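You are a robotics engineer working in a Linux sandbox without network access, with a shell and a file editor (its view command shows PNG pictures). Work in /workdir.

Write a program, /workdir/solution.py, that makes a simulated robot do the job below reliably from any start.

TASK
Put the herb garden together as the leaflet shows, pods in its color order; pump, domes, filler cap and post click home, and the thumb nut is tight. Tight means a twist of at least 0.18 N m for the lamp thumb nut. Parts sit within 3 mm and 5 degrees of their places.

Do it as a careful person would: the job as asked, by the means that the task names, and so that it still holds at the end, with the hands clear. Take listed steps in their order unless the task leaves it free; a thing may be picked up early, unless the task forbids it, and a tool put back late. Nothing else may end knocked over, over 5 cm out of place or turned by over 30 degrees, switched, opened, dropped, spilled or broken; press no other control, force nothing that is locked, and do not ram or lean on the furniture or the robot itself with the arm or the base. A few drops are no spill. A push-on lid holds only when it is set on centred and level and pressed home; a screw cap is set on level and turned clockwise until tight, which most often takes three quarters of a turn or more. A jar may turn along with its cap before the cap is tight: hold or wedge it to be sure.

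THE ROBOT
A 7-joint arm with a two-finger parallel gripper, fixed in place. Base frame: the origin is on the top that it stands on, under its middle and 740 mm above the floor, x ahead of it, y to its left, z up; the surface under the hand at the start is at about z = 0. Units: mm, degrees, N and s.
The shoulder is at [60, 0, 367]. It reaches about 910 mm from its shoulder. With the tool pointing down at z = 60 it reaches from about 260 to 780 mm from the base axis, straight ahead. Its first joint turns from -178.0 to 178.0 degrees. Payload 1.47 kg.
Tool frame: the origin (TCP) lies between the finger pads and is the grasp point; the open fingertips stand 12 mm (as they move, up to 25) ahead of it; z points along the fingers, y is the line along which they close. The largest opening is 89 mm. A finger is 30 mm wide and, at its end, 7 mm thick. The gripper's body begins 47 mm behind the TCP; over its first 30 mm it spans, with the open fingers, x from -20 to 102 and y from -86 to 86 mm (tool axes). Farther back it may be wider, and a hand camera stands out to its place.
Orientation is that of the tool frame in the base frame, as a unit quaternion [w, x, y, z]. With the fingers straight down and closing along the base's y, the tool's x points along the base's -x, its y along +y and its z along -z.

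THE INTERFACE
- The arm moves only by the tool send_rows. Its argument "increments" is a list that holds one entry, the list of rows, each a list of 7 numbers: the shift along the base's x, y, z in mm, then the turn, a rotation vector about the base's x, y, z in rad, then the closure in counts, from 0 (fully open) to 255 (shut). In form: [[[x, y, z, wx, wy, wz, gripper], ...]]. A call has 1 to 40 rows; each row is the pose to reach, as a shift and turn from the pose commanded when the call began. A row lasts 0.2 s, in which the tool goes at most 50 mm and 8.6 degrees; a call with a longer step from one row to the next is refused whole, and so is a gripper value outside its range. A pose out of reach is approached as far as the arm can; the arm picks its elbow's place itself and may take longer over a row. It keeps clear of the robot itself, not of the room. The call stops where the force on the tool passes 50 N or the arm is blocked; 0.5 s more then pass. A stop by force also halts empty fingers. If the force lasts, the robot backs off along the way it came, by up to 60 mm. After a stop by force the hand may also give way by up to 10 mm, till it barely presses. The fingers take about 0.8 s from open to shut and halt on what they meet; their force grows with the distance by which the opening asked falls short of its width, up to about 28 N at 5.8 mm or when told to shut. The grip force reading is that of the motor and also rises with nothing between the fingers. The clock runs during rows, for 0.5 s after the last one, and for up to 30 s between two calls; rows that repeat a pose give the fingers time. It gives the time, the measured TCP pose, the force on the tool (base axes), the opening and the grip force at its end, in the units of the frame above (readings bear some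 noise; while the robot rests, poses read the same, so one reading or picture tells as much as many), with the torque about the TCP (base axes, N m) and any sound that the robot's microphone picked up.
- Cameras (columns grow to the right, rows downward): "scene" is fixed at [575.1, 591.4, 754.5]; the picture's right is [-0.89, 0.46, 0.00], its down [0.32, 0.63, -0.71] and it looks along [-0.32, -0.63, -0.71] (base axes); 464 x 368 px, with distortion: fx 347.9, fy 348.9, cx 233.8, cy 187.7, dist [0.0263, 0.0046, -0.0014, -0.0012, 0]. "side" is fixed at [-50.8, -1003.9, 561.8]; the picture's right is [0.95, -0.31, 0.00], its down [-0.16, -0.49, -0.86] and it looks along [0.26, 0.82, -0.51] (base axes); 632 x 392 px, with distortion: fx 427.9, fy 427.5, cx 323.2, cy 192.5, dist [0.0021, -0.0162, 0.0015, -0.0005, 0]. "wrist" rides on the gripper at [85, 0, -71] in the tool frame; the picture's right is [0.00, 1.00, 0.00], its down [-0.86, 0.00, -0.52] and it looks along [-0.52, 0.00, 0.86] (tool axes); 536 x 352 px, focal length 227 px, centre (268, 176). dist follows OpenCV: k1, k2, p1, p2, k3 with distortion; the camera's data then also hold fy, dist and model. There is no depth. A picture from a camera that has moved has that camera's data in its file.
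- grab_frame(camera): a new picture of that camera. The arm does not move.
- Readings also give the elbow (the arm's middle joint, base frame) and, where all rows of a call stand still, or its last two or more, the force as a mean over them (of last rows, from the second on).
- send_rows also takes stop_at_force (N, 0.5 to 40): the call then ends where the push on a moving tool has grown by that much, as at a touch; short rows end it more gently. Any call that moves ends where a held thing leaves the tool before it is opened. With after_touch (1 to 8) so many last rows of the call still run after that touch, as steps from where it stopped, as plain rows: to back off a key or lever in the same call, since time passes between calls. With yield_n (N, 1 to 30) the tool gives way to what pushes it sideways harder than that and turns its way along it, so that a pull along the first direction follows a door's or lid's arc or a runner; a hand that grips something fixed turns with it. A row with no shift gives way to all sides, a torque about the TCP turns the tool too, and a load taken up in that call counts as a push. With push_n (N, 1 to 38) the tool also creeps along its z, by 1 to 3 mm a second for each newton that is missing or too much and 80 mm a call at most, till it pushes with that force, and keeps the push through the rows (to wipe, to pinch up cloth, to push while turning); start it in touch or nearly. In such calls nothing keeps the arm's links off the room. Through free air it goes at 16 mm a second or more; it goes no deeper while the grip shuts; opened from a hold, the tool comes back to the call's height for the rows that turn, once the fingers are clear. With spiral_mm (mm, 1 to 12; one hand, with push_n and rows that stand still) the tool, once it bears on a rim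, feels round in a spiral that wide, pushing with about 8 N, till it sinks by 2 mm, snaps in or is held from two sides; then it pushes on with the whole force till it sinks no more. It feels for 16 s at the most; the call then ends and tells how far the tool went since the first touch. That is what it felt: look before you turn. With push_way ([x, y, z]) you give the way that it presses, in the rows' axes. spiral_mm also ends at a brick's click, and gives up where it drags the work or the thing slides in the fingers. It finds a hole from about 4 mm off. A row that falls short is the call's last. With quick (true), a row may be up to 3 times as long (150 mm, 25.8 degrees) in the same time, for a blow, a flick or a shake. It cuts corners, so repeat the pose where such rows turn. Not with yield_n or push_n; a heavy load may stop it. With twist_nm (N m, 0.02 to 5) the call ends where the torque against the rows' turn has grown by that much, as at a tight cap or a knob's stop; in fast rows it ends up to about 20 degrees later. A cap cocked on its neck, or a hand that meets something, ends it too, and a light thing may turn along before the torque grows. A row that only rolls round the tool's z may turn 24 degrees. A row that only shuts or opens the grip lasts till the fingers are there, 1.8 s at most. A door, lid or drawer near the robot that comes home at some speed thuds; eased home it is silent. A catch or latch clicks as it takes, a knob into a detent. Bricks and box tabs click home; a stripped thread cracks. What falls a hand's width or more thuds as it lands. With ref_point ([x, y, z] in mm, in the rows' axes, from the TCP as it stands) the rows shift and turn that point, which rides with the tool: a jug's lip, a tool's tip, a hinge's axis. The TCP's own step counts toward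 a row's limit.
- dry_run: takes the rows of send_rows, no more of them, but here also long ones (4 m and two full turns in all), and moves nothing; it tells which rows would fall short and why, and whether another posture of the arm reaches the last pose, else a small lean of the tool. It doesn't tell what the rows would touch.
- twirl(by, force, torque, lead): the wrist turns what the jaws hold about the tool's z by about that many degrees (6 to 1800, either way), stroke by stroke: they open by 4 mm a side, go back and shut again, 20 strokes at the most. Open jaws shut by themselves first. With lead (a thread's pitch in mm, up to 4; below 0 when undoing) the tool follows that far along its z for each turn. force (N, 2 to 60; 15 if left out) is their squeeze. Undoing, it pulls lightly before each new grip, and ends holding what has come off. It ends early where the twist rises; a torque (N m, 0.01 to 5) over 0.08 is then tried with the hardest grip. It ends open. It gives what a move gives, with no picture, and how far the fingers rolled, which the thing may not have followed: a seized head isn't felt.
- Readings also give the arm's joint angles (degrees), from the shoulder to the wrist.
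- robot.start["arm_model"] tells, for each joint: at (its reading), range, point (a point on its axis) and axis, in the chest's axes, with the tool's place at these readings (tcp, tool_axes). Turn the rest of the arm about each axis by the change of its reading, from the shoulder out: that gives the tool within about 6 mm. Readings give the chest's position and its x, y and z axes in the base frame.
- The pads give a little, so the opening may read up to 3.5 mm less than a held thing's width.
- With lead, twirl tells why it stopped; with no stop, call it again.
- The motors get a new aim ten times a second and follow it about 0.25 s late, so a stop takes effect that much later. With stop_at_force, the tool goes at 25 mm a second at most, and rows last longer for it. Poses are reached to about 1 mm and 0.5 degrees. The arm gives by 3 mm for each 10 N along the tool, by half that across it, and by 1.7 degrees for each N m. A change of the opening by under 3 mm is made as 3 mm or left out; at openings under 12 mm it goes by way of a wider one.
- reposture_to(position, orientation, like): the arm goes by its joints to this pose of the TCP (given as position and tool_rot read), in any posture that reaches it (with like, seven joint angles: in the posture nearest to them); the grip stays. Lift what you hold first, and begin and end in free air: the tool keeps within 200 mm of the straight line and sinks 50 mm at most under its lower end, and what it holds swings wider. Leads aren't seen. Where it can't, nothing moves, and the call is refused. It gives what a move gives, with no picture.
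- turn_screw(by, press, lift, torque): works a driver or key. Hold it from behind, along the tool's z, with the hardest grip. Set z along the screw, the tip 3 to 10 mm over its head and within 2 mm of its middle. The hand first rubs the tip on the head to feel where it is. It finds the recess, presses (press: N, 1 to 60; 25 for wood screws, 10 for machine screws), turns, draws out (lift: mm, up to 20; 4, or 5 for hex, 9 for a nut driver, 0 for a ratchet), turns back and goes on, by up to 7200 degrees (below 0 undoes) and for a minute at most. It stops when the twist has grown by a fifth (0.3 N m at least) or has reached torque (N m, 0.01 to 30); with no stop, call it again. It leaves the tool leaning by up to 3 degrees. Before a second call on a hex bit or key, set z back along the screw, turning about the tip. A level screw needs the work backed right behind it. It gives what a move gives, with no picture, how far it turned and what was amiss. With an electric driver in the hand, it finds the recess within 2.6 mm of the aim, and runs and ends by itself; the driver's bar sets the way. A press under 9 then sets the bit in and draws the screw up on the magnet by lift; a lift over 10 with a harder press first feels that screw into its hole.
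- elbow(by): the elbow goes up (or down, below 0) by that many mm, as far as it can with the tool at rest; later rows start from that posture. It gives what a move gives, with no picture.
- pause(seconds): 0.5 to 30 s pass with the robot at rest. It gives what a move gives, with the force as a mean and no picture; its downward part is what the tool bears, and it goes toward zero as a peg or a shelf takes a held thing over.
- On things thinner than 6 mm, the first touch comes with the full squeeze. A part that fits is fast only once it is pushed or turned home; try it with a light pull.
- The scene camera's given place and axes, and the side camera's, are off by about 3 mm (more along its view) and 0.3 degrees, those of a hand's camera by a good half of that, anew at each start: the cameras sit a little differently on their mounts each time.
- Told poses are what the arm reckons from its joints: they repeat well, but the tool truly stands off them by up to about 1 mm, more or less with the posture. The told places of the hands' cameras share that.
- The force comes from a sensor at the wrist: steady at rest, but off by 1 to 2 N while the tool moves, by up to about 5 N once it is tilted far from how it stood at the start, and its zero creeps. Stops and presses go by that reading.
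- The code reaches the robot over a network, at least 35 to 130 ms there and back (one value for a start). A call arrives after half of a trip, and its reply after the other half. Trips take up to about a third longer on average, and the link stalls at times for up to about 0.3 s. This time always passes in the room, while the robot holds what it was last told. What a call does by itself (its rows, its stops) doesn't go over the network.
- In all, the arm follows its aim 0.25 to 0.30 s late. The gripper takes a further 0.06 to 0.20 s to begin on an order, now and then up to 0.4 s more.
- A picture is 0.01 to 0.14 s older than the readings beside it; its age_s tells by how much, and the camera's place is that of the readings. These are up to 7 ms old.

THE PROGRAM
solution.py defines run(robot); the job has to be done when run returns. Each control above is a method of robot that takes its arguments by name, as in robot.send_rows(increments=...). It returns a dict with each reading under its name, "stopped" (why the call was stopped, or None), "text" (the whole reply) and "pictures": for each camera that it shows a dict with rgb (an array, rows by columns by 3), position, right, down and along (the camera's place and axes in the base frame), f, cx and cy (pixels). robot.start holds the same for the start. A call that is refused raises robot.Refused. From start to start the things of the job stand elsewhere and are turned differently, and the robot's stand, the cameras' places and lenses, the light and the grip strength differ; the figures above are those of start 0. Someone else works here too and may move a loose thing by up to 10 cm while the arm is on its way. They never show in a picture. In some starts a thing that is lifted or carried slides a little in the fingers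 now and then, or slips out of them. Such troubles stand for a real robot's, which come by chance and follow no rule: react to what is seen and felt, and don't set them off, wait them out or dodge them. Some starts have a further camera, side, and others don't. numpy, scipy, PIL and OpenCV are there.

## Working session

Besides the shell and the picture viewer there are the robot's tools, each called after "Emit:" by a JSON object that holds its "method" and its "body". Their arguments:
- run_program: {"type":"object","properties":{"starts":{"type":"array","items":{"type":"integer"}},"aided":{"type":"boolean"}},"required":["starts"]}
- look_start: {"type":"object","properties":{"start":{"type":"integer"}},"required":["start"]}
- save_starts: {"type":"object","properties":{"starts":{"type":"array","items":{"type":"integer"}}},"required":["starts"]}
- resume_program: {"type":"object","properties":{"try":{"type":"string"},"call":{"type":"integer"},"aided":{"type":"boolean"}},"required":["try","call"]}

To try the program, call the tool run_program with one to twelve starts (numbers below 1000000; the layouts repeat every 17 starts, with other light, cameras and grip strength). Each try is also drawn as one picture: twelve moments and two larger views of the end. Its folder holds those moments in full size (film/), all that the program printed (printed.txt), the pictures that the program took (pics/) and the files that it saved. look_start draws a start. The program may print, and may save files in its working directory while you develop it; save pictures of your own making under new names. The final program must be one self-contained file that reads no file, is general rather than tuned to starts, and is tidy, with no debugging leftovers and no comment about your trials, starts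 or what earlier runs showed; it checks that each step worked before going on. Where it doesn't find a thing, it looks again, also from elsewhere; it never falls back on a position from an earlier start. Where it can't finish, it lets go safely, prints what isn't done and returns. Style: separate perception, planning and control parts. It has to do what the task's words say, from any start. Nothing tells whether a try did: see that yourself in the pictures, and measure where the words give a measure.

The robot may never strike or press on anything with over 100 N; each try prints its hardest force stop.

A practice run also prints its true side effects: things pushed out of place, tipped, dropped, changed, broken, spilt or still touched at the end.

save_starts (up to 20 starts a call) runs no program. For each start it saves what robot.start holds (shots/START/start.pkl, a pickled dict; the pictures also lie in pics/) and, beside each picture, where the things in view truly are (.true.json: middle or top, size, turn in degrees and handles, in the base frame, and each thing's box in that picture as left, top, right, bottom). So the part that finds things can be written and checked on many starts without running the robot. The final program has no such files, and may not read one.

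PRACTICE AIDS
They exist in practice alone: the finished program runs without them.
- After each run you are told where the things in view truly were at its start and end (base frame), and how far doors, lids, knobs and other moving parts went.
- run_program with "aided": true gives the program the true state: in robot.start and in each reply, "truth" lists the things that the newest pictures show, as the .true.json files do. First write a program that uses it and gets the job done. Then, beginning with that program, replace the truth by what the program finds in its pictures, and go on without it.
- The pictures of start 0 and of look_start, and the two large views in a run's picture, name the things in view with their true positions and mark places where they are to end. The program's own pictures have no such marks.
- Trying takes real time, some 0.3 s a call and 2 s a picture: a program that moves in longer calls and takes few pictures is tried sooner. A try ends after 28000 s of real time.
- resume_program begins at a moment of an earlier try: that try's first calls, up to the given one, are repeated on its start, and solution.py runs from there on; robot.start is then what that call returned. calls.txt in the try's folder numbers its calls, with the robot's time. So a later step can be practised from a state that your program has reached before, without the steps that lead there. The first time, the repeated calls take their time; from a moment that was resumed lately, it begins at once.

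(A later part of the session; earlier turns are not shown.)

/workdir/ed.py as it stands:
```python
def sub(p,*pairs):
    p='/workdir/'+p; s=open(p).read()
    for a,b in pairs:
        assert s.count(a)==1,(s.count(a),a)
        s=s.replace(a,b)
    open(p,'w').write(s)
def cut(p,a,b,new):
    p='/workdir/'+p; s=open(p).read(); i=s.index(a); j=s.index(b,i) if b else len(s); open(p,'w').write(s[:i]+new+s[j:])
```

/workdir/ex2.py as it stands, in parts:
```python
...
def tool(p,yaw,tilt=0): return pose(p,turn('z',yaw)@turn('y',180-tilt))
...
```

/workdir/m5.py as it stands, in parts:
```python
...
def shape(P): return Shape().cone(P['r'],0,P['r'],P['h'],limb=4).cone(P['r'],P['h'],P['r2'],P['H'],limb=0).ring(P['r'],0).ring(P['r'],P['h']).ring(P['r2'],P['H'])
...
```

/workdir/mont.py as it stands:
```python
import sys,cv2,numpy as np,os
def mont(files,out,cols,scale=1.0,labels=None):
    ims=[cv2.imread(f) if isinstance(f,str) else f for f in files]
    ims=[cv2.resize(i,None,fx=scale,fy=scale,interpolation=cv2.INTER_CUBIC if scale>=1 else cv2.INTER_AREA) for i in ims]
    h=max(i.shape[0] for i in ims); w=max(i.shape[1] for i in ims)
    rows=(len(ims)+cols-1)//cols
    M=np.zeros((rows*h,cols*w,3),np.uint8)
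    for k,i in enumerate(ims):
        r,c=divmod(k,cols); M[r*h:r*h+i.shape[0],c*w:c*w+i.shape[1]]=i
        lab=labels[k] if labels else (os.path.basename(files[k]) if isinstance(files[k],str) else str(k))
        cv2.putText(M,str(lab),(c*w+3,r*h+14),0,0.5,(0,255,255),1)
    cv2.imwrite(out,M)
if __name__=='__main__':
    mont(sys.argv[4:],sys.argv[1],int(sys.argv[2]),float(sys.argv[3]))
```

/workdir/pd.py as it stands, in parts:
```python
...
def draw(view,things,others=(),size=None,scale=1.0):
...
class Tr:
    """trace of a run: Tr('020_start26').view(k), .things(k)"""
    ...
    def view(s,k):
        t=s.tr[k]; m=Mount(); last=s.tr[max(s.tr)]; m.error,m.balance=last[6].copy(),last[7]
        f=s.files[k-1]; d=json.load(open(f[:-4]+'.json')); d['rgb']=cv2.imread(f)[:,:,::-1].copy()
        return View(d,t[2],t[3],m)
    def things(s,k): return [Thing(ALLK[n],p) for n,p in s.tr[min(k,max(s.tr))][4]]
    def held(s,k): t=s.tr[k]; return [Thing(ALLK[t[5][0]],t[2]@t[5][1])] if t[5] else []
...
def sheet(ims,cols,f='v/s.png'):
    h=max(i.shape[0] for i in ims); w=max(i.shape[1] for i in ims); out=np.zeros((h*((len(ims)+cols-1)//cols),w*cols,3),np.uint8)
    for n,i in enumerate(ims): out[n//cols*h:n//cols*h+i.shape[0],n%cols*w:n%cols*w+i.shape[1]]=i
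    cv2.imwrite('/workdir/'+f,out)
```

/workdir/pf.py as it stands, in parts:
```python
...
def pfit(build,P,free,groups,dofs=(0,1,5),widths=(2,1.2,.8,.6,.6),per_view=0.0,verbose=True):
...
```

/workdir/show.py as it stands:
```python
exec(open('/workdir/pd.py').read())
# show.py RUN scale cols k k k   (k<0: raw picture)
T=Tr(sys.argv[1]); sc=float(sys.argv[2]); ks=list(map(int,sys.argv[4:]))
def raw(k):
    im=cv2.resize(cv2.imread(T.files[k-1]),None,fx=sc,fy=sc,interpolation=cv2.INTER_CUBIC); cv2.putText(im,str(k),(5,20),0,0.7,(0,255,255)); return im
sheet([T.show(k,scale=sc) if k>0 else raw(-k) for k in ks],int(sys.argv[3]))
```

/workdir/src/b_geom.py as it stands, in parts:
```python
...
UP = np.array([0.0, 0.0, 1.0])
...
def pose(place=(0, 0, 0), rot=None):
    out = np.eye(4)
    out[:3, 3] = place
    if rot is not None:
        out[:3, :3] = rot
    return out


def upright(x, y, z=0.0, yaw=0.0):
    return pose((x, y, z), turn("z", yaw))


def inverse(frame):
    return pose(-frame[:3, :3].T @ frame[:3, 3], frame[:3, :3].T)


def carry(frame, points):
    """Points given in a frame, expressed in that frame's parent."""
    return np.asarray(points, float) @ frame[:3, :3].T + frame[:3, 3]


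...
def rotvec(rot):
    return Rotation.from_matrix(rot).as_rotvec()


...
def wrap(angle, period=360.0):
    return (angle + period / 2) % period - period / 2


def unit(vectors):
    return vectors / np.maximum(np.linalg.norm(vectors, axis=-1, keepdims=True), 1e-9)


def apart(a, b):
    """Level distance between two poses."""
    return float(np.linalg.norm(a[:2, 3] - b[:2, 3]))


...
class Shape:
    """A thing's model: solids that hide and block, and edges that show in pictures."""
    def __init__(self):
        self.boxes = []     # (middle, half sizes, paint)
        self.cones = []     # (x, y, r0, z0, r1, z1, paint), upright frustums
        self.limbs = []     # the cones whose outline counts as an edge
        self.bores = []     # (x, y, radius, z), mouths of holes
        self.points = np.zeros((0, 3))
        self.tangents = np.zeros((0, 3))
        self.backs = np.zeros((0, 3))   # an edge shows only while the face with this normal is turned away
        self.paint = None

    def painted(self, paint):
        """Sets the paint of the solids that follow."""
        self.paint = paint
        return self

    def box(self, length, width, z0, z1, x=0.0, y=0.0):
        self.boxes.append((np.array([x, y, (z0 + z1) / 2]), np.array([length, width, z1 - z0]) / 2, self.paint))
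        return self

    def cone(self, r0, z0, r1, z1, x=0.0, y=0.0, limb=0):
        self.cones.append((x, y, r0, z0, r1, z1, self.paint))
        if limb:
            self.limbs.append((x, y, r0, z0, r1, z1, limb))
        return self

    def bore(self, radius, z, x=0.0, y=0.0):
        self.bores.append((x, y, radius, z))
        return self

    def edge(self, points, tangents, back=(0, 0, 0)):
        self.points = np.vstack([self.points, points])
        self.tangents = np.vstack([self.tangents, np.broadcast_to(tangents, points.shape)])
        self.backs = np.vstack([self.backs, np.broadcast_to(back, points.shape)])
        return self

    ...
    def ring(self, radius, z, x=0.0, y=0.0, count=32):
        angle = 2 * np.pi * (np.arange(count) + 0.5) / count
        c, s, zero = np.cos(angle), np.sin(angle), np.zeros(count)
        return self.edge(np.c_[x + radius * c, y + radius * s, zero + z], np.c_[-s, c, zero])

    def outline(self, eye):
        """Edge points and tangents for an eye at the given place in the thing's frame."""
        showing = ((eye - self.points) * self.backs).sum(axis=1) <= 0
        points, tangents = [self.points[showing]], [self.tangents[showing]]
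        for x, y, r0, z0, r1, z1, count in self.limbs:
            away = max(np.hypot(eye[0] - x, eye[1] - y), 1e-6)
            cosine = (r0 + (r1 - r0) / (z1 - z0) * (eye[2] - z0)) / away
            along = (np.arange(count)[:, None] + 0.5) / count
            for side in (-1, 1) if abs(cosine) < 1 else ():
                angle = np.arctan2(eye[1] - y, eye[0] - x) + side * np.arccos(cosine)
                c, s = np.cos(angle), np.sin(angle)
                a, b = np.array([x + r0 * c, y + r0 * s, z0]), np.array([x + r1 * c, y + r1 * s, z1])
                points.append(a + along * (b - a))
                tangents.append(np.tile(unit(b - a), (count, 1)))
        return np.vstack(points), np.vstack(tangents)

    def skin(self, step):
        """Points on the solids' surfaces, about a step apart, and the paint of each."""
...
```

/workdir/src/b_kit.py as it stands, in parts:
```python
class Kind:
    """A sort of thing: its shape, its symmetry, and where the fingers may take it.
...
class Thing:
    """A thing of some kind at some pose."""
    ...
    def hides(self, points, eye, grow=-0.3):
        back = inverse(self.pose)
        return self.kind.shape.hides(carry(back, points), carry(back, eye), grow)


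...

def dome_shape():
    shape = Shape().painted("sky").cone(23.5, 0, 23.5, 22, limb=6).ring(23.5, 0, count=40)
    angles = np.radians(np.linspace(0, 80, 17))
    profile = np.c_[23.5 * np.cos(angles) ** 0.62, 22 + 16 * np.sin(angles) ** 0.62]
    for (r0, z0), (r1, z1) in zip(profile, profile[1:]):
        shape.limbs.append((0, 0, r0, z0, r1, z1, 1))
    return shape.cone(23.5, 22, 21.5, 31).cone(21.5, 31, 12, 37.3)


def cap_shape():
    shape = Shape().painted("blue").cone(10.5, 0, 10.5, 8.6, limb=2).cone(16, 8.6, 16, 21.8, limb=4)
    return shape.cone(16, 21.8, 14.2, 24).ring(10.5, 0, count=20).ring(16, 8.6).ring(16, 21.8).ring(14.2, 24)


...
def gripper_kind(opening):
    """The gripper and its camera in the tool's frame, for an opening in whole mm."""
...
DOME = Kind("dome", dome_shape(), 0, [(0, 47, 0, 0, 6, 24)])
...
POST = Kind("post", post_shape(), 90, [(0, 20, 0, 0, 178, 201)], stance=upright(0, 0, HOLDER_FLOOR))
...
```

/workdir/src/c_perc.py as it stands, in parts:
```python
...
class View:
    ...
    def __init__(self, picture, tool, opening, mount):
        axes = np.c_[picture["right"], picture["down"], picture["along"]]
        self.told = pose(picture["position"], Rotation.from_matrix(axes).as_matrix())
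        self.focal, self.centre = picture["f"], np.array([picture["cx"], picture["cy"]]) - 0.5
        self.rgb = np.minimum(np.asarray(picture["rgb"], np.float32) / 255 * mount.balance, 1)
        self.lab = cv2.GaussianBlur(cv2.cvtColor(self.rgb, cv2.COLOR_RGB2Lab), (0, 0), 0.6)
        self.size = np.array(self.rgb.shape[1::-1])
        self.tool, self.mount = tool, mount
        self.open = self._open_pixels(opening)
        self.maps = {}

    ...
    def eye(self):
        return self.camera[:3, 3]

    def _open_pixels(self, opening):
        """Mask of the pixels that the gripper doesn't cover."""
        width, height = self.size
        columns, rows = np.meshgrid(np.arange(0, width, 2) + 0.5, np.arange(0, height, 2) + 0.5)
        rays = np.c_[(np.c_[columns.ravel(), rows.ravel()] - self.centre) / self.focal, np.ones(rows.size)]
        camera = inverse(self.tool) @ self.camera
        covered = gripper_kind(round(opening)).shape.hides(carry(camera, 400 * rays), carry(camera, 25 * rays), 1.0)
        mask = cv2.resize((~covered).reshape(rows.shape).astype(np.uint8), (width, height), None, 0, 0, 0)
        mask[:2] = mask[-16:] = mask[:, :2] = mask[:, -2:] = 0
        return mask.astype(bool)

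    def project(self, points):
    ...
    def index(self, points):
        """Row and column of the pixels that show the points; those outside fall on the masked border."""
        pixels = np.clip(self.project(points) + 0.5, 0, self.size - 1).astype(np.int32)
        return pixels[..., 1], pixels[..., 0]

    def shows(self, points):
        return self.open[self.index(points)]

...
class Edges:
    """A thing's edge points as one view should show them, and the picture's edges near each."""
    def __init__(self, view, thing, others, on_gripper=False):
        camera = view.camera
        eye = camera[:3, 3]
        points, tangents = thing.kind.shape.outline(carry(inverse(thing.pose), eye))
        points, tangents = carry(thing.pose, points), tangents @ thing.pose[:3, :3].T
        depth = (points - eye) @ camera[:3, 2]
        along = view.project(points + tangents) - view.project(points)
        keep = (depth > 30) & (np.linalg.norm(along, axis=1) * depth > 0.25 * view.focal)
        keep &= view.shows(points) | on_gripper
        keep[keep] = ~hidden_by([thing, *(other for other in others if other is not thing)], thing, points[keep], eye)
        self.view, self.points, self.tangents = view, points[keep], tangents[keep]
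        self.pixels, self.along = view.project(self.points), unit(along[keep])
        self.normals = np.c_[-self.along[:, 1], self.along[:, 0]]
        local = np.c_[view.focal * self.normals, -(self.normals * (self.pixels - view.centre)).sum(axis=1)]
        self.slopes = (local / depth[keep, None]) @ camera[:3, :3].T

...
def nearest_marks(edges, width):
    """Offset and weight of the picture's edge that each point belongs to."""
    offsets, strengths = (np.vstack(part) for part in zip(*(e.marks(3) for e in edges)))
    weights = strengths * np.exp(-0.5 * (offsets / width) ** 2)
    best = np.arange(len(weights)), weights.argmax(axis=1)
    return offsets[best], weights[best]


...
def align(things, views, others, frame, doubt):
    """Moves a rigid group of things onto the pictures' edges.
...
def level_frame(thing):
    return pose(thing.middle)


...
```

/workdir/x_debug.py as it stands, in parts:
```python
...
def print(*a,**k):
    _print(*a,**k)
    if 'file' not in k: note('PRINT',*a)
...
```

```bash
cd /workdir && cat > q3.py <<'E'
exec(open('/workdir/pd.py').read())
for r in (36,37):
    T=Tr(f'022_start{r}'); t=T.tr[max(T.tr)]; print(max(T.tr),len(t[8]),[x['name'] for x in t[8]][-6:]); print([x for x in t[8] if 'nut' in x['name'] or 'lamp' in x['name']])
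E
python3 q3.py; tail -7 runs/022_start37/log.txt | cut -c13-110; grep -E "plan green" -A8 runs/022_start37/log.txt | cut -c13-120 | tail -9; grep -E "plan dome 3" -A40 runs/022_start41/log.txt | cut -c13-130 | grep -v -E "feel True|swing" | head -34; python3 show.py 022_start37 1 2 92 93 -93 94
```

```text
102 16 ['water gauge', 'grow lamp', 'water pump', 'grow dome', 'grow dome', 'grow dome']
[{'name': 'grow lamp', 'centre': [313.0, -301.0, 232.0], 'size': [260.0, 99.0, 24.0], 'yaw': -83.0, 'tilt': 0, 'foot_top_z': [220.0, 244.0]}]
103 16 ['water gauge', 'grow lamp', 'water pump', 'grow dome', 'grow dome', 'grow dome']
[{'name': 'grow lamp', 'centre': [351.0, 81.0, 232.0], 'size': [260.0, 99.0, 24.0], 'yaw': -38.0, 'tilt': 0, 'foot_top_z': [220.0, 244.0]}]
  twirl z279.0 F[ 1. -0. -1.] T[ 6. 13. -1.] w44.4  time: 1059.2 | position: [370.2, 107.2, 279.0]
  twirl z276.6 F[ 1.  0. -1.] T[-3.  9. -1.] w44.4  time: 1120.3 | position: [371.0, 107.3, 276.6]
   reply None the twist at the wrist rose to the torque asked for w 44.4
  twirl z275.9 F[ 1.  0. -1.] T[ 3. 15. -1.] w44.4  wrist rose to the time: 1155.2 | position: [37
  garden pic 103 True s0.49 n196 tank [-0.4  0.4] -0.5 base [-0.4  0.4]
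  sight pic 103 thumb nut m0.69 s0.46 n72 d [0.1 0.4] 0.0
PRINT The herb garden is put together.
plan green pod ('1.0 tilt 12 at', [697.0, -325.0], '')
  sight pic 42 green pod m0.65 s0.81 n90 d [-0.1 -0.5] 0.0
  feel True off [ 0.  -0.2  0.2] z81.4 F[ 0.  0. -1.] T[-2. -2. -2.] w47.9 
  grasp z81.9 F[-0. -0. -0.] T[ 2. -1. -1.] w29.6 
  slide [ 0.1 -0.3  5.2] [ 0.1 -0.3  0. ] s0.71 n64
  garden pic 44 True s0.43 n372 tank [-0.6  1.4] -0.0 base [0.3 1.3]
  feel True off [ 0.3 -0.2  0.2] z189.4 F[ 0.  0. -1.] T[-1.  6. -2.] w29.2 
  feel False off [0.5 0.7 5.8] z133.5 F[ 0. -0. -0.] T[-4.  3. -3.] w29.2 : the force on the
  push 10 {'spiral_mm': 5} moved [-3.  -1.7 -0.5] z133.0 F[-1. -1.  7.] T[-4. -6. -6.] w29.2 
plan dome 3 ('0.7 tilt 12 at', [159.0, 323.0], '')
  sight pic 66 dome m0.64 s0.69 n47 d [ 0.2 -0.6] 0.0
  grasp z29.2 F[-0. -0.  0.] T[ 8. -2.  2.] w45.8 
   reply None stopped in row 7: the held thing left the tool; the commanded pose is now the measured one w 42.3
PRINT dome 3: the part has left the fingers
 look_for dome [160.6 323.7   0. ]
 looked; lack ['dome']
plan dome 3 ('0.7 tilt 0 at', [515.0, 243.0], '')
  sight pic 99 dome m0.72 s0.64 n42 d [-0.  -0.6] 0.0
  grasp z29.4 F[-0. -0.  0.] T[ 4. -1.  2.] w45.5 
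  slide [ 0.5  0.5 -5.3] [ 0.7 -1.1 -0. ] s0.93 n18
  garden pic 101 True s0.50 n199 tank [-0.3 -1. ] -0.0 base [-0.3 -1. ]
  feel False off [0.5 0.  9.2] z135.9 F[-0. -1.  1.] T[7. 2. 2.] w45.8 : the force on the
  push 9 {} moved [ 0.7  0.1 -2.5] z133.4 F[-0.  1.  8.] T[ 8. 19.  0.] w45.8 
  garden pic 102 True s0.56 n266 tank [ 0.1 -0.2] 0.0 base [ 0.1 -0.2]
  sight pic 102 dome m-0.30 s0.52 n36 d [1.5 1.3] 0.0
 press dome 3
  feel False off [ 0.4 -0.1 11.2] z165.5 F[-0. -0.  1.] T[1. 1. 2.] w0.0 : the force on the
  push 24 {} moved [ 1.9 -3.1 -0.4] z165.1 F[-7. -3. 22.] T[-3. 31.  0.] w0.0 
  push 38 {} moved [-0.2 -1.8 -0.6] z164.5 F[-13.  -2.  37.] T[-6. 55.  2.] w0.0 
PRINT dome 3: the way out was blocked (None)
 press dome 3
  feel False off [ 0.8 -0.4 11.1] z165.4 F[-0. -0.  1.] T[0. 1. 2.] w0.0 : the force on the
  push 24 {} moved [ 0.1 -1.7 -0.6] z164.8 F[-9. -0. 22.] T[-1. 36.  2.] w0.0 
  push 38 {} moved [ 0.1 -2.6 -0.8] z164.0 F[-16.  -2.  37.] T[-4. 59.  4.] w0.0 
PRINT dome 3: the part did not click
 press dome 3
  feel False off [ 0.7  0.2 10.7] z165.0 F[0. 0. 1.] T[-2.  5.  3.] w0.0 : the force on the
  push 24 {} moved [ 0.2 -2.  -0.6] z164.4 F[-9.  0. 22.] T[ 2. 40.  2.] w0.0 
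  push 38 {} moved [ 0.2 -0.5 -0.3] z164.1 F[-14.   3.  38.] T[ 9. 56. 11.] w0.0 
PRINT dome 3: the part did not click
 press dome 3
  feel False off [ 0.3 -0.1 10.8] z165.1 F[ 0. -0.  1.] T[1. 6. 2.] w0.0 : the force on the
  push 24 {} moved [ 0.3 -0.9 -0.6] z164.5 F[-9.  2. 23.] T[11. 38.  8.] w0.0 
```

View /workdir/v/s.png

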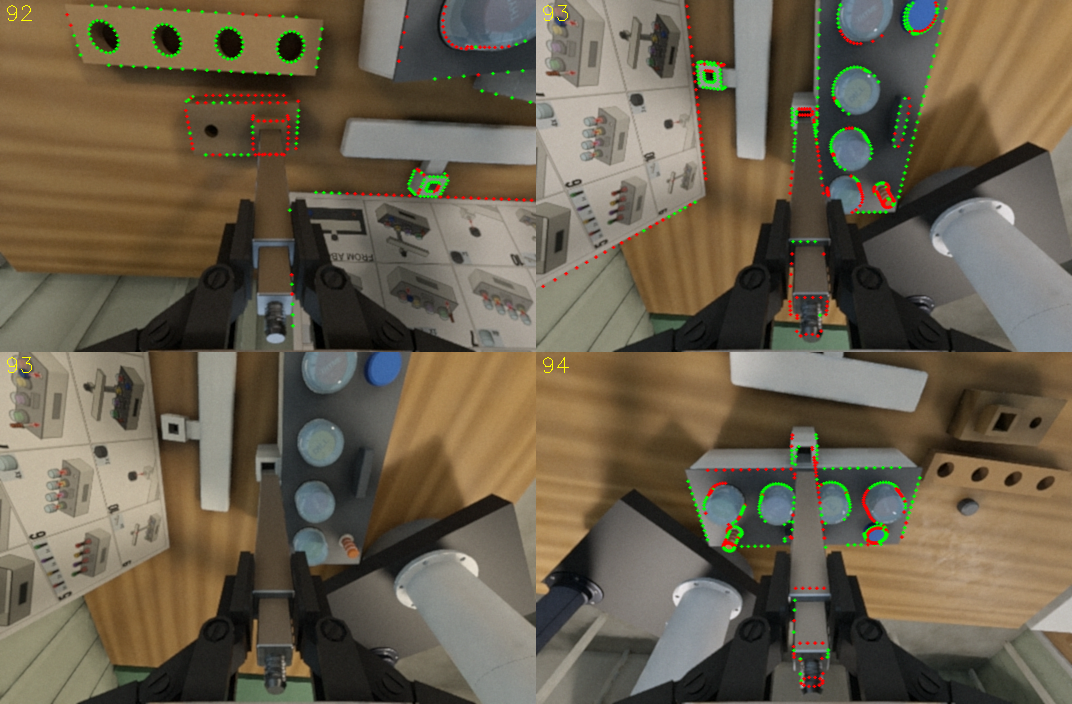

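```bash
cd /workdir && cat > q3.py <<'E'
exec(open('/workdir/pd.py').read())
ims=[]
for r,ks in ((41,(100,101)),(36,(76,77)),(37,(73,74))):
    T=Tr(f'022_start{r}')
    for k in ks:
        v=T.view(k); im=(v.rgb[110:290,178:358,::-1]*255).astype(np.uint8); ims.append(cv2.resize(im,None,fx=2,fy=2,interpolation=cv2.INTER_CUBIC))
sheet(ims[0::2]+ims[1::2],3)
for r in (34,36,37,40,41,43):
    T=Tr(f'022_start{r}'); out=[]
    for k,t in T.tr.items():
        if t[5] and t[8] and not T.tr[k-1][5] and T.tr[k-1][8]:
            h=T.held(k)[0]; c=min(t[8],key=lambda x:np.linalg.norm(np.array(x['centre'])-h.middle)); p=T.tr[k-1]
            a=carry(inverse(t[2]),c['centre']); g=carry(p[2],a); c0=min(p[8],key=lambda x:np.linalg.norm(np.array(x['centre'])-g)); d=a-carry(inverse(p[2]),c0['centre'])
            if np.linalg.norm(np.array(c['centre'])-h.middle)<30 and (np.abs(d).max()>1.4 or c['tilt']>1 or c0['tilt']>1): out.append('%d%s%s t%d>%d'%(k,h.kind.name[-4:],np.round(d,0).astype(int).tolist(),c0['tilt'],c['tilt']))
    print(r,' '.join(out).replace(', ',','))
E
python3 q3.py
```

```text
34 17pump[1,0,3] t0>2 33sket[2,0,-1] t0>3 41sket[2,0,-1] t0>3
36 77dome[1,0,0] t0>0
37 44 pod[-1,-1,-6] t0>0 48 pod[-2,0,0] t0>0 56 pod[1,2,0] t0>0 74dome[-2,0,0] t0>1
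40 
41 30sket[-1,0,0] t0>0 34sket[2,1,0] t0>0 101dome[2,-1,0] t0>1
43 76auge[0,-1,2] t1>0
```

View /workdir/v/s.png

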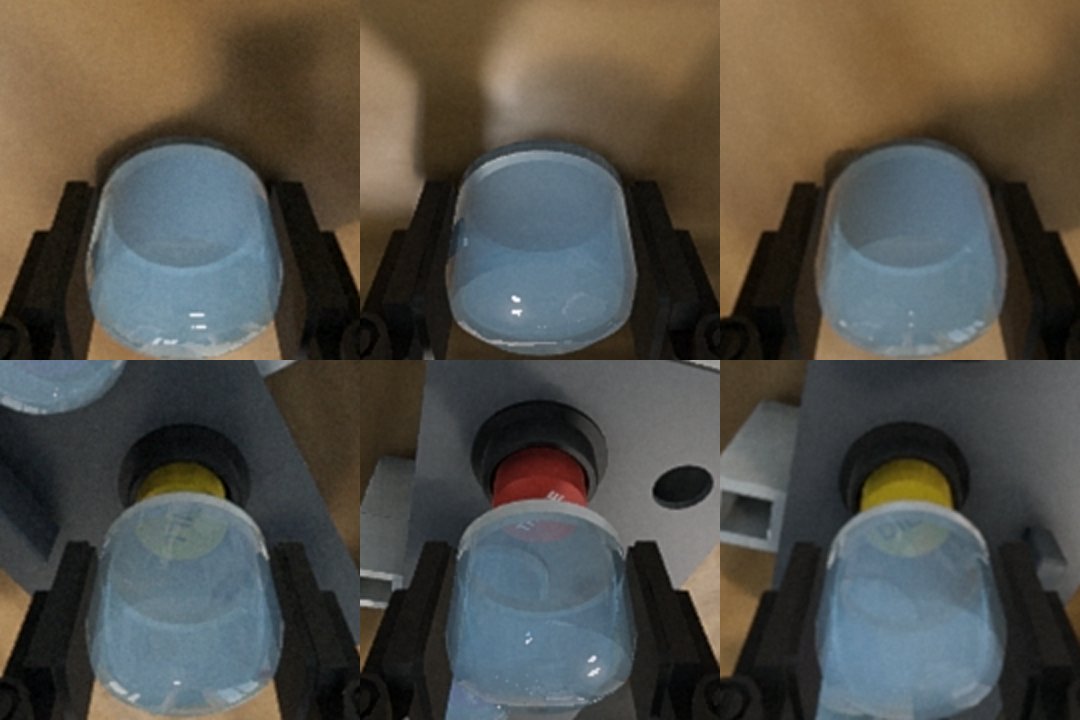

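```bash
cd /workdir && python3 - <<'E'
from ed import sub,cut
sub('src/b_geom.py',
("        self.bores = []  ","        self.fillets = []   # (radius, z, rounding), the rounded rims of tops about the z axis\n        self.bores = []  "),
("""    def bore(self,""","""    def fillet(self, radius, z, rounding):
        self.fillets.append((radius, z, rounding))
        return self

    def bore(self,"""),
("""        return np.vstack(points), np.vstack(tangents)

    def skin""","""        for radius, z, rounding in self.fillets:
            angle = np.radians(np.arange(0, 360, 7.5))
            outward = np.c_[np.cos(angle), np.sin(angle), 0 * angle]
            across, above = outward @ eye - (radius - rounding), eye[2] - (z - rounding)
            for side in (-1, 1):
                slope = wrap(np.arctan2(above, across) + side * np.arccos(rounding / np.hypot(across, above)), 2 * np.pi)
                normals = np.cos(slope)[:, None] * outward + np.sin(slope)[:, None] * UP
                rim = (radius - rounding) * outward + (z - rounding) * UP + rounding * normals
                real = (slope > 0) & (slope < np.pi / 2)
                points.append(rim[real])
                tangents.append(unit(np.cross(normals, eye - rim))[real])
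        return np.vstack(points), np.vstack(tangents)

    def skin"""))
E
cat > q4.py <<'E'
exec(open('/workdir/pd.py').read()); exec(open('pf.py').read())
def build(p):
    s=Shape().cone(p['R'],p['h'],p['R2'],p['H']-p['a'],limb=8).fillet(p['R2'],p['H'],p['a'])
    s.cones=[(0,0,p['R']-.8,0.5,p['R2']-.8,p['H']-p['a'],None)]
    return s.ring(p['Rl'],0,count=48).ring(p['Rl'],p['h'],count=48)
P=dict(R=23.3,R2=23.3,H=38,a=10,Rl=23.7,h=3)
groups=[]
for r in (34,36,37,40,41,43):
    T=Tr(f'022_start{r}')
    for k,t in T.tr.items():
        if t[5] and t[5][0]=='dome' and not T.tr[k-1][5]: groups.append(([T.view(k)],T.held(k)[0].pose,[]))
print(len(groups))
P1,poses=pfit(build,P,['R','R2','a','Rl','h','H'],groups,dofs=(0,1))
print(np.array([(inverse(g[0][0].tool)@b)[:3,3]-(inverse(g[0][0].tool)@g[1])[:3,3] for g,b in zip(groups,poses)]).T)
K=Kind('k',build(P1)); sheet([draw(groups[i][0][0],[Thing(K,poses[i])],size=350) for i in (0,4,8)],3)
E
python3 q4.py
```

```text
19
support 0.62 R=22.97(0.35) R2=25.26(0.64) a=15.47(1.43) Rl=22.98(0.04) h=4.46(0.04) H=38.02(0.22)
[[ 0.32  0.14  2.08  1.3   1.07  0.22  0.21  1.6   0.39  2.26  0.74  0.13  0.92  0.15  2.43 -0.02  2.65  0.86  1.79]
 [ 0.23  0.37 -0.33  0.39 -0.35  0.4  -0.71  0.27  0.21 -0.25 -0.24 -0.4   0.01 -0.38  0.21  0.15 -0.59 -0.47 -0.88]
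 [-0.07 -0.    0.01 -0.27 -0.23 -0.05 -0.01 -0.   -0.08 -0.48 -0.16 -0.02 -0.21 -0.03 -0.01  0.   -0.56 -0.18 -0.37]]
```

View /workdir/v/s.png

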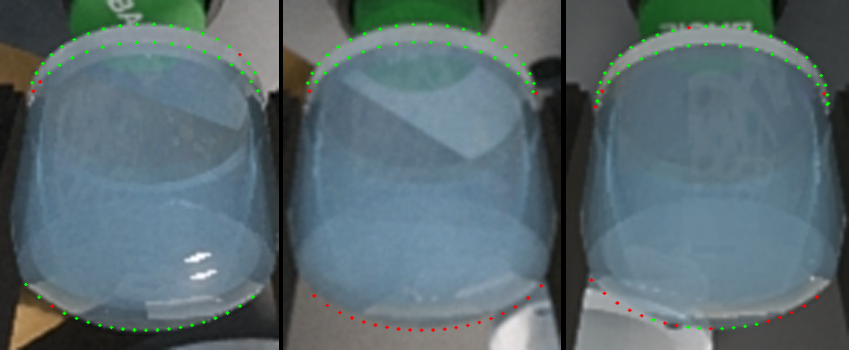

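```bash
cd /workdir && python3 - <<'E'
from ed import sub,cut
sub('src/c_perc.py',
("        self.open = self._open_pixels(opening)\n","""        self.gripper = Thing(gripper_kind(round(opening)), tool)
        self.framed = np.zeros(self.rgb.shape[:2], bool)
        self.framed[2:-16, 2:-2] = True
        self.open = self.framed & ~self._covered()
"""),
("""    def _open_pixels(self, opening):
        \"\"\"Mask of the pixels that the gripper doesn't cover.\"\"\"
""","""    def _covered(self):
        \"\"\"Mask of the pixels that show the gripper.\"\"\"
"""),
("""        camera = inverse(self.tool) @ self.camera
        covered = gripper_kind(round(opening)).shape.hides(carry(camera, 400 * rays), carry(camera, 25 * rays), 1.0)
        mask = cv2.resize((~covered).reshape(rows.shape).astype(np.uint8), (width, height), None, 0, 0, 0)
        mask[:2] = mask[-16:] = mask[:, :2] = mask[:, -2:] = 0
        return mask.astype(bool)
""","""        back = inverse(self.tool) @ self.camera
        covered = self.gripper.kind.shape.hides(carry(back, 400 * rays), carry(back, 25 * rays), 1.0)
        return cv2.resize(covered.reshape(rows.shape).astype(np.uint8), (width, height), None, 0, 0, 0).astype(bool)
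"""),
("""        keep &= view.shows(points) | on_gripper
""","""        keep &= view.framed[view.index(points)]
        if not on_gripper:
            behind = keep & ~view.shows(points)
            keep[behind] = (depth[behind] < 135) & ~view.gripper.hides(points[behind], eye, -0.8)
"""))
E
cat > q4.py <<'E'
exec(open('/workdir/pd.py').read()); exec(open('pf.py').read())
def build(p):
    s=Shape().cone(p['R'],p['h'],p['R2'],38-p['a'],limb=8).fillet(p['R2'],38,p['a'])
    s.cones=[(0,0,p['R']-.8,0.5,p['R2']-.8,38-p['a'],None)]
    return s.ring(p['Rl'],0,count=48).ring(p['Rl2'],p['h'],count=48)
P=dict(R=23.3,R2=23.3,a=10,Rl=23.3,Rl2=23.3,h=4.4)
groups=[]
for r in (34,36,37,40,41,43):
    T=Tr(f'022_start{r}')
    for k,t in T.tr.items():
        if t[5] and t[5][0]=='dome' and not T.tr[k-1][5]: groups.append(([T.view(k)],T.held(k)[0].pose,[]))
P1,poses=pfit(build,P,['R','R2','a','Rl','Rl2','h'],groups,dofs=(0,1))
print(np.array([(inverse(g[0][0].tool)@b)[:3,3]-(inverse(g[0][0].tool)@g[1])[:3,3] for g,b in zip(groups,poses)]).T[0])
K=Kind('k',build(P1)); ims=[draw(groups[i][0][0],[Thing(K,poses[i])],size=350) for i in (0,4,8)]
T=Tr('022_start41'); 
for k in (56,99): 
    d=min([t for t in T.things(k) if t.kind is DOME],key=lambda t:apart(t.pose,T.tr[k][2])); th=Thing(K,d.pose); v=T.view(k); f=align([th],[v],[],level_frame(th),(4,4,0,0,0,0)); print(f.support,th.middle,[x['centre'] for x in T.tr[k][8] if np.linalg.norm(x['centre']-th.middle)<20]); ims.append(draw(v,[th],size=350))
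T=Tr('022_start37'); k=max(T.tr)-12; print(k); d=[t for t in T.things(k) if t.kind is DOME][3]; ims.append(draw(T.view(k),[Thing(K,d.pose)],size=350))
sheet(ims,3)
E
python3 q4.py
```

```text
support 0.59 R=23.16(0.23) R2=24.71(0.27) a=14.94(0.41) Rl=23.05(0.05) Rl2=22.90(0.06) h=4.29(0.09)
[ 0.22  0.01  0.93  1.21  1.02  0.13 -0.45  1.58  0.31  2.18  0.67  0.03  0.83  0.09 -0.27 -0.15 -0.3   0.78  1.56]
0.4437222144878133 [237.82 354.88  11.78] [[237.0, 354.0, 19.0]]
0.3753898367553454 [515.   243.76  11.78] [[514.0, 243.0, 19.0]]
91
```

View /workdir/v/s.png

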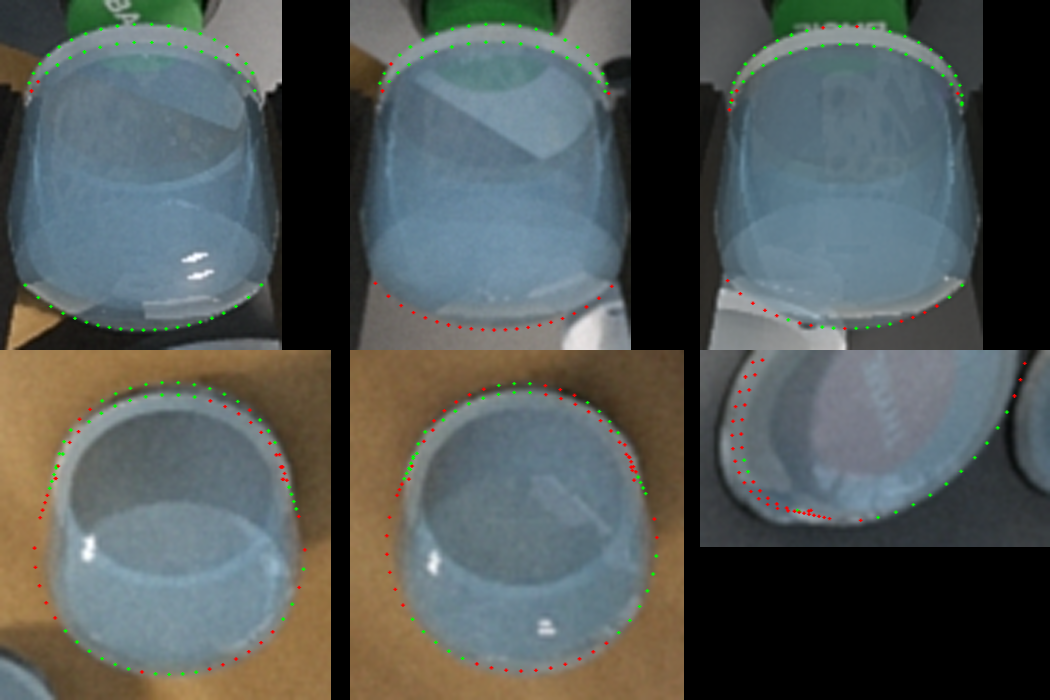

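```bash
cd /workdir && sed -i 's/view.gripper.hides(points\[behind\], eye, -0.8)/view.gripper.hides(points[behind], eye, -1.5)/' src/c_perc.py && cat > q4.py <<'E'
exec(open('/workdir/pd.py').read()); exec(open('pf.py').read())
def build(p):
    s=Shape().cone(p['R'],p['h'],p['R'],p['H']-p['a'],limb=8).fillet(p['R'],p['H'],p['a'])
    s.cones=[(0,0,p['R']-.8,0.5,p['R']-.8,p['H']-p['a'],None)]
    return s.ring(p['Rl'],0,count=48).ring(p['Rl'],p['h'],count=48)
P=dict(R=23,H=38,a=10,Rl=23.2,h=4.3)
groups=[];tab=[];tru=[]
for r in (34,36,37,40,41,43):
    T=Tr(f'022_start{r}')
    for k,t in T.tr.items():
        if t[5] and t[5][0]=='dome' and not T.tr[k-1][5]:
            groups.append(([T.view(k)],T.held(k)[0].pose,[]))
            d=Thing(DOME,T.tr[k-1][2]@t[5][1]); c=min(T.tr[k-2][8],key=lambda x:np.linalg.norm(x['centre']-d.middle)); tab.append(([T.view(k-2)],upright(*c['centre'][:2]),[]))
print(c)
P1,poses=pfit(build,P,['R','a','H','Rl','h'],groups+tab,dofs=(0,1))
D=np.array([(inverse(g[0][0].tool)@b)[:3,3]-(inverse(g[0][0].tool)@g[1])[:3,3] for g,b in zip(groups+tab,poses)]); n=len(groups); print(D[:n,0].round(1)); print(D[n:,0].round(1))
K=Kind('k',build(P1)); G=groups+tab; sheet([draw(G[i][0][0],[Thing(K,poses[i])],size=260) for i in (0,4,8,12,n,n+4,n+8,n+12)],4)
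E
python3 q4.py
```

```text
{'name': 'grow dome', 'centre': [311.0, -179.0, 19.0], 'size': [47.0, 47.0, 38.0], 'yaw': -29.0, 'tilt': 0, 'foot_top_z': [0.0, 38.0]}
support 0.64 R=23.48(0.03) a=11.57(0.18) H=36.84(0.07) Rl=24.04(0.03) h=4.04(0.04)
[-1.2 -1.1 -2.  -0.2 -0.3 -1.3 -1.7  0.2 -1.1 -1.  -0.7 -1.3 -0.6 -1.4 -1.5 -1.3 -2.1 -0.5  0.2]
[-1.3 -0.4 -1.1 -0.8 -1.7 -1.8 -1.   0.  -0.1 -0.4 -0.  -0.1  0.2  0.2  0.2 -0.7 -0.4 -0.  -0.3]
```

View /workdir/v/s.png

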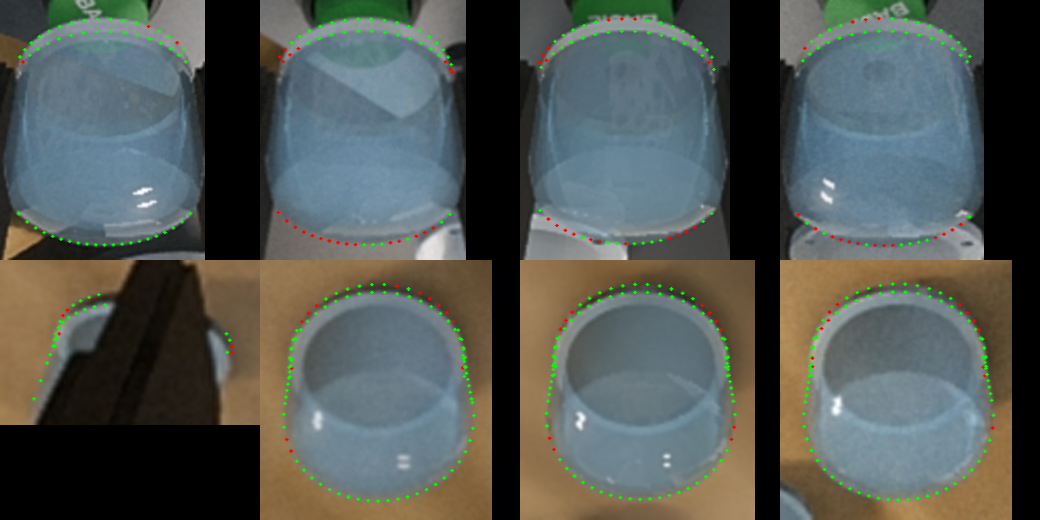

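```bash
cd /workdir && python3 - <<'E'
from ed import sub,cut
cut('src/b_kit.py','def dome_shape','def cap_shape','''def dome_shape():
    shape = Shape().painted("sky").cone(23.5, 0, 23.5, 25.5, limb=8).cone(23.5, 25.5, 20, 33.5).cone(20, 33.5, 12, 36.9)
    return shape.fillet(23.5, 37, 11.5).ring(23.6, 0, count=48).ring(23.6, 4.2, count=48)


''')
E
cat > q5.py <<'E'
exec(open('/workdir/pd.py').read())
def pads(view):
    closing=view.tool[:3,1]; across=unit(np.cross(closing,UP)); return pose(carry(view.tool,(0,0,12)),np.c_[across,closing,np.cross(across,closing)])
res={}
for r in (34,36,37,40,41,43):
    T=Tr(f'022_start{r}')
    for k,t in T.tr.items():
        if t[5] and not T.tr[k-1][5]:
            h=T.held(k)[0]; v=T.view(k); c=min(t[8],key=lambda x:np.linalg.norm(np.array(x['centre'])-h.middle)); F=pads(v)[:3,:3]
            a=Thing(h.kind,h.pose); f0=align([a],[v],[],pads(v),(.4,.4,.4,.2,.2,.2))
            b=Thing(h.kind,h.pose); f1=align([b],[v],[],pads(v),(2.5,.4,7,1,4,.3))
            tr=(c['centre']-h.middle)@F; ok=np.linalg.norm(tr)<30
            res.setdefault(h.kind.name[-4:],[]).append('%d/%d n%d %.2f>%.2f %s p%.0f%s'%(r,k,f1.count,f0.support,f1.support,((b.middle-h.middle)@F)[::2].round(1).tolist(),np.degrees(rotvec(b.pose[:3,:3]@h.pose[:3,:3].T))@F[:,1],' T%s'%tr[::2].round().astype(int).tolist() if ok else ''))
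for n in sys.argv[1:]: print(n,' | '.join(res[n]).replace(', ',','))
E
python3 q5.py dome post pump auge
```

```text
dome 36/62 n56 0.71>0.71 [0.4,0.1] p-1 | 36/67 n56 0.73>0.75 [0.8,-0.0] p1 T[0,0] | 36/72 n66 0.37>0.53 [0.8,-3.6] p-0 T[-1,0] | 36/77 n60 0.67>0.67 [-0.1,-0.3] p-1 T[-2,0] | 37/64 n60 0.60>0.64 [0.8,-1.1] p-1 T[0,1] | 37/69 n54 0.65>0.67 [0.7,-0.0] p-0 T[-1,1] | 37/74 n56 0.48>0.67 [2.0,-1.3] p1 T[2,0] | 37/79 n58 0.73>0.72 [-0.2,-1.0] p1 | 40/61 n64 0.65>0.69 [1.4,-0.8] p-2 T[0,0] | 40/66 n59 0.69>0.73 [-0.3,-1.1] p-2 T[-1,1] | 40/71 n57 0.69>0.68 [2.5,-2.5] p1 | 40/76 n63 0.64>0.70 [1.6,-0.8] p-2 T[0,1] | 41/58 n55 0.63>0.63 [-0.5,0.4] p-0 T[0,0] | 41/63 n57 0.70>0.71 [0.1,0.7] p-1 | 41/101 n59 0.29>0.70 [-1.8,0.2] p1 T[-2,0] | 43/57 n63 0.71>0.73 [0.9,-0.2] p-0 T[0,1] | 43/62 n58 0.25>0.71 [1.7,-4.0] p-0 | 43/66 n63 0.61>0.67 [0.8,-0.7] p-3 T[0,1] | 43/71 n55 0.66>0.72 [-0.4,-0.5] p-2 T[-1,0]
post 36/90 n66 0.52>0.65 [1.4,-0.3] p-1 | 37/93 n70 0.38>0.54 [-2.5,-1.3] p1 | 40/89 n71 0.52>0.52 [-0.2,-1.7] p2 | 43/85 n65 0.44>0.52 [-0.5,-1.3] p2
pump 34/17 n34 0.09>0.70 [2.0,-5.0] p-0 T[-2,-3] | 34/20 n44 0.36>0.52 [1.5,-3.9] p1 T[-1,0] | 36/16 n34 0.73>0.75 [-1.1,1.0] p2 T[0,1] | 36/19 n43 0.40>0.66 [3.2,-1.8] p1 T[1,0] | 37/20 n42 0.32>0.45 [-3.4,2.3] p2 T[0,0] | 40/17 n43 0.46>0.58 [-1.8,1.6] p2 T[1,0] | 41/18 n40 0.32>0.55 [2.7,-2.0] p2 T[1,0] | 43/17 n36 0.46>0.54 [-1.8,0.9] p2 T[1,0]
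auge 36/81 n53 0.18>0.39 [-2.8,9.1] p-0 T[1,1] | 37/84 n70 0.20>0.37 [-5.4,0.9] p5 T[2,0] | 40/81 n64 0.19>0.35 [0.6,1.9] p-2 T[1,0] | 43/76 n51 0.28>0.43 [-2.5,7.5] p-0 T[2,-2]
```

```bash
cd /workdir && cat > q5.py <<'E'
exec(open('/workdir/pd.py').read())
def pads(view):
    closing=view.tool[:3,1]; across=unit(np.cross(closing,UP)); return pose(carry(view.tool,(0,0,12)),np.c_[across,closing,np.cross(across,closing)])
def lik(thing,view,allp):
    edges, shape = Edges(view, thing, []), Shape().box(0, 0, 0, 0)
    o,w = nearest_marks([edges], 1.0); good=w>.25
    points = edges.points + edges.slopes * (o*good / (edges.slopes ** 2).sum(axis=1))[:, None]
    k=good|allp; shape.edge(carry(inverse(view.tool), points[k]), edges.tangents[k] @ view.tool[:3, :3]); return Kind('l',shape)
res={}
for r in (34,36,37,40,41,43):
    T=Tr(f'022_start{r}')
    for k,t in T.tr.items():
        if t[5] and not T.tr[k-1][5]:
            h=T.held(k)[0]; v=T.view(k); v0=T.view(k-1); c=min(t[8],key=lambda x:np.linalg.norm(np.array(x['centre'])-h.middle)); F=pads(v)[:3,:3]
            seen=Thing(h.kind,v0.tool@t[5][1]); align([seen],[v0],[],pads(v0),(1.5, 0.5, 1.5, 0.5, 1.5, 0.5))
            tr=(c['centre']-h.middle)@F; tr=tr if np.linalg.norm(tr)<30 else tr*np.nan; row=[r,k,*tr[::2]]
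            for allp in (False,True):
                L=Thing(lik(seen,v0,allp),v.tool); f=align([L],[v],[],pads(v),(3,.4,7,1,5,.3)); M=L.pose@inverse(v.tool); d=carry(M,h.middle)-h.middle
                ray=unit(h.middle-v.eye); a=d@ray; row+=[*((d-a*ray)@F)[::2],a,np.degrees(rotvec(M[:3,:3]))@F[:,1],f.support]
            res.setdefault(h.kind.name[-4:],[]).append(row)
pickle.dump(res,open('q5.pkl','wb'))
for n,R in res.items():
    R=np.array(R); print(n,len(R),'rms truth %.1f'%np.sqrt(np.nanmean(R[:,2]**2)),*['| xerr %.1f ray %.1f max %.1f pitch %.1f sup %.2f'%(np.sqrt(np.nanmean((R[:,j]-R[:,2])**2)),np.sqrt(np.mean(R[:,j+2]**2)),np.abs(R[:,j+2]).max(),np.sqrt(np.mean(R[:,j+3]**2)),R[:,j+4].mean()) for j in (4,9)])
    for x in R:
        if max(abs(x[4]),abs(x[9]))>1.2 or np.nanmax(np.r_[0,np.abs(x[2:4])])>1.9 or n=='post': print('   ',x.round(1).tolist())
E
python3 q5.py 2>&1 | grep -v -i warn | sed 's/, / /g'
```

```text
  R=np.array(R); print(n,len(R),'rms truth %.1f'%np.sqrt(np.nanmean(R[:,2]**2)),*['| xerr %.1f ray %.1f max %.1f pitch %.1f sup %.2f'%(np.sqrt(np.nanmean((R[:,j]-R[:,2])**2)),np.sqrt(np.mean(R[:,j+2]**2)),np.abs(R[:,j+2]).max(),np.sqrt(np.mean(R[:,j+3]**2)),R[:,j+4].mean()) for j in (4,9)])
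pump 8 rms truth 1.0 | xerr 0.5 ray 3.0 max 7.3 pitch 0.7 sup 0.69 | xerr 0.7 ray 1.6 max 2.9 pitch 0.8 sup 0.63
    [34.0 17.0 -2.0 -2.8 -1.6 -2.3 2.0 -0.3 0.8 -1.6 -2.3 1.8 -0.2 0.7]
deck 6 rms truth 1.0 | xerr 0.9 ray 0.5 max 0.9 pitch 0.2 sup 0.66 | xerr 0.9 ray 0.5 max 0.9 pitch 0.2 sup 0.64
sket 24 rms truth 1.1 | xerr 0.9 ray 0.8 max 2.9 pitch 0.7 sup 0.58 | xerr 0.9 ray 0.7 max 2.8 pitch 0.7 sup 0.54
    [34.0 33.0 -2.7 0.9 -1.2 -1.3 -0.6 -2.0 0.5 -1.4 -1.5 0.8 -1.5 0.4]
    [34.0 41.0 -3.4 1.3 -0.1 -0.1 -2.9 -2.4 0.4 -0.1 -0.1 -2.8 -2.3 0.4]
 pod 20 rms truth 0.6 | xerr 0.9 ray 1.1 max 3.5 pitch 0.4 sup 0.76 | xerr 0.9 ray 1.1 max 3.5 pitch 0.4 sup 0.75
    [37.0 44.0 -0.4 5.7 2.8 2.8 -3.5 0.4 0.8 2.8 2.8 -3.5 0.4 0.8]
dome 19 rms truth 1.0 | xerr 0.9 ray 0.7 max 2.1 pitch 2.3 sup 0.70 | xerr 0.9 ray 0.7 max 2.3 pitch 2.0 sup 0.69
    [41.0 101.0 -2.3 0.1 -0.3 -0.3 -1.0 3.3 0.7 -0.4 -0.4 -0.8 2.4 0.7]
    [43.0 62.0 nan nan -1.2 -2.0 2.1 2.5 0.6 -1.3 -2.1 2.3 2.1 0.7]
auge 4 rms truth 1.6 | xerr 1.7 ray 0.5 max 0.7 pitch 0.5 sup 0.81 | xerr 1.3 ray 6.2 max 9.7 pitch 2.7 sup 0.47
    [36.0 81.0 1.3 0.9 0.5 0.5 0.3 -0.7 0.9 1.6 1.7 -9.7 0.2 0.5]
    [43.0 76.0 2.2 -1.6 -0.4 -0.4 0.6 -0.2 0.7 0.2 0.2 5.4 -2.6 0.4]
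 cap 4 rms truth nan | xerr nan ray 1.1 max 1.3 pitch 0.3 sup 0.82 | xerr nan ray 1.0 max 1.3 pitch 0.3 sup 0.80
post 4 rms truth nan | xerr nan ray 2.0 max 3.0 pitch 2.3 sup 0.59 | xerr nan ray 1.3 max 2.4 pitch 2.2 sup 0.58
    [36.0 90.0 nan nan 0.1 0.0 0.1 -0.1 0.7 0.1 0.1 0.5 -0.0 0.6]
    [37.0 93.0 nan nan -2.7 -1.5 2.3 3.8 0.6 -3.6 -2.0 0.9 3.1 0.5]
    [40.0 89.0 nan nan 3.2 1.8 1.2 -1.3 0.6 1.3 0.7 2.4 1.0 0.6]
    [43.0 85.0 nan nan -2.8 -1.5 -3.0 2.3 0.6 -2.2 -1.2 -0.5 3.1 0.6]
lamp 3 rms truth 0.2 | xerr 0.6 ray 1.9 max 2.9 pitch 0.3 sup 0.68 | xerr 0.7 ray 2.4 max 4.0 pitch 0.5 sup 0.63
 nut 4 rms truth nan | xerr nan ray 0.6 max 1.0 pitch 0.3 sup 0.71 | xerr nan ray 0.6 max 1.0 pitch 0.3 sup 0.70
```

```bash
cd /workdir && for s in 40 43; do grep -E "plan post" -A16 runs/022_start$s/log.txt | cut -c13-130 | grep -E "slide|feel False|push|PRINT|reply|press" | head -8; done; cat > q3.py <<'E'
exec(open('/workdir/pd.py').read())
ims=[]
for r,ks in ((40,(88,89)),(43,(84,85)),(37,(92,93))):
    T=Tr(f'022_start{r}')
    for k in ks:
        v=T.view(k); h=Thing(POST,v.tool@T.tr[ks[1]][5][1]); im=draw(v,[h],scale=3)[270:1056,804-90:804+90]; ims.append(im)
sheet(ims,6)
E
python3 q3.py
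```

```text
  slide [0.8 0.5 1.6] [ 0.4 -0.2 -0. ] s0.59 n48
  feel False off [-0.2  0.3  6.5] z222.4 F[0. 1. 0.] T[2. 0. 0.] w20.0 : the force on the
  push 20 {} moved [ 2.8 -1.4 -0.5] z221.9 F[-3.  2. 17.] T[14. 41.  8.] w20.0 
 press post
   reply None the held thing left the tool; the commanded pose is now the measured one w 0.0
PRINT post: the arm fell short of its way (the held thing left the tool; the commanded pose is now the measured one)
 press post
  feel False off [0.8 0.3 5.7] z280.3 F[0. 0. 1.] T[-2.  2.  0.] w0.0 : the force on the
  slide [ 0.7  3.5 -0.7] [ 1.   0.5 -0. ] s0.62 n36
  feel False off [0.  0.4 4.4] z222.3 F[ 0. -0.  0.] T[8. 0. 2.] w19.9 : the force on the
   reply snap None w 19.9
  push 20 {} moved [ 0.1 -1.5 -1.4] z220.9 F[ 2.  5. 17.] T[ 54. -16.  -1.] w19.9 
  slide [0. 0. 0.] [0. 0. 0.] s0.44 n23
```

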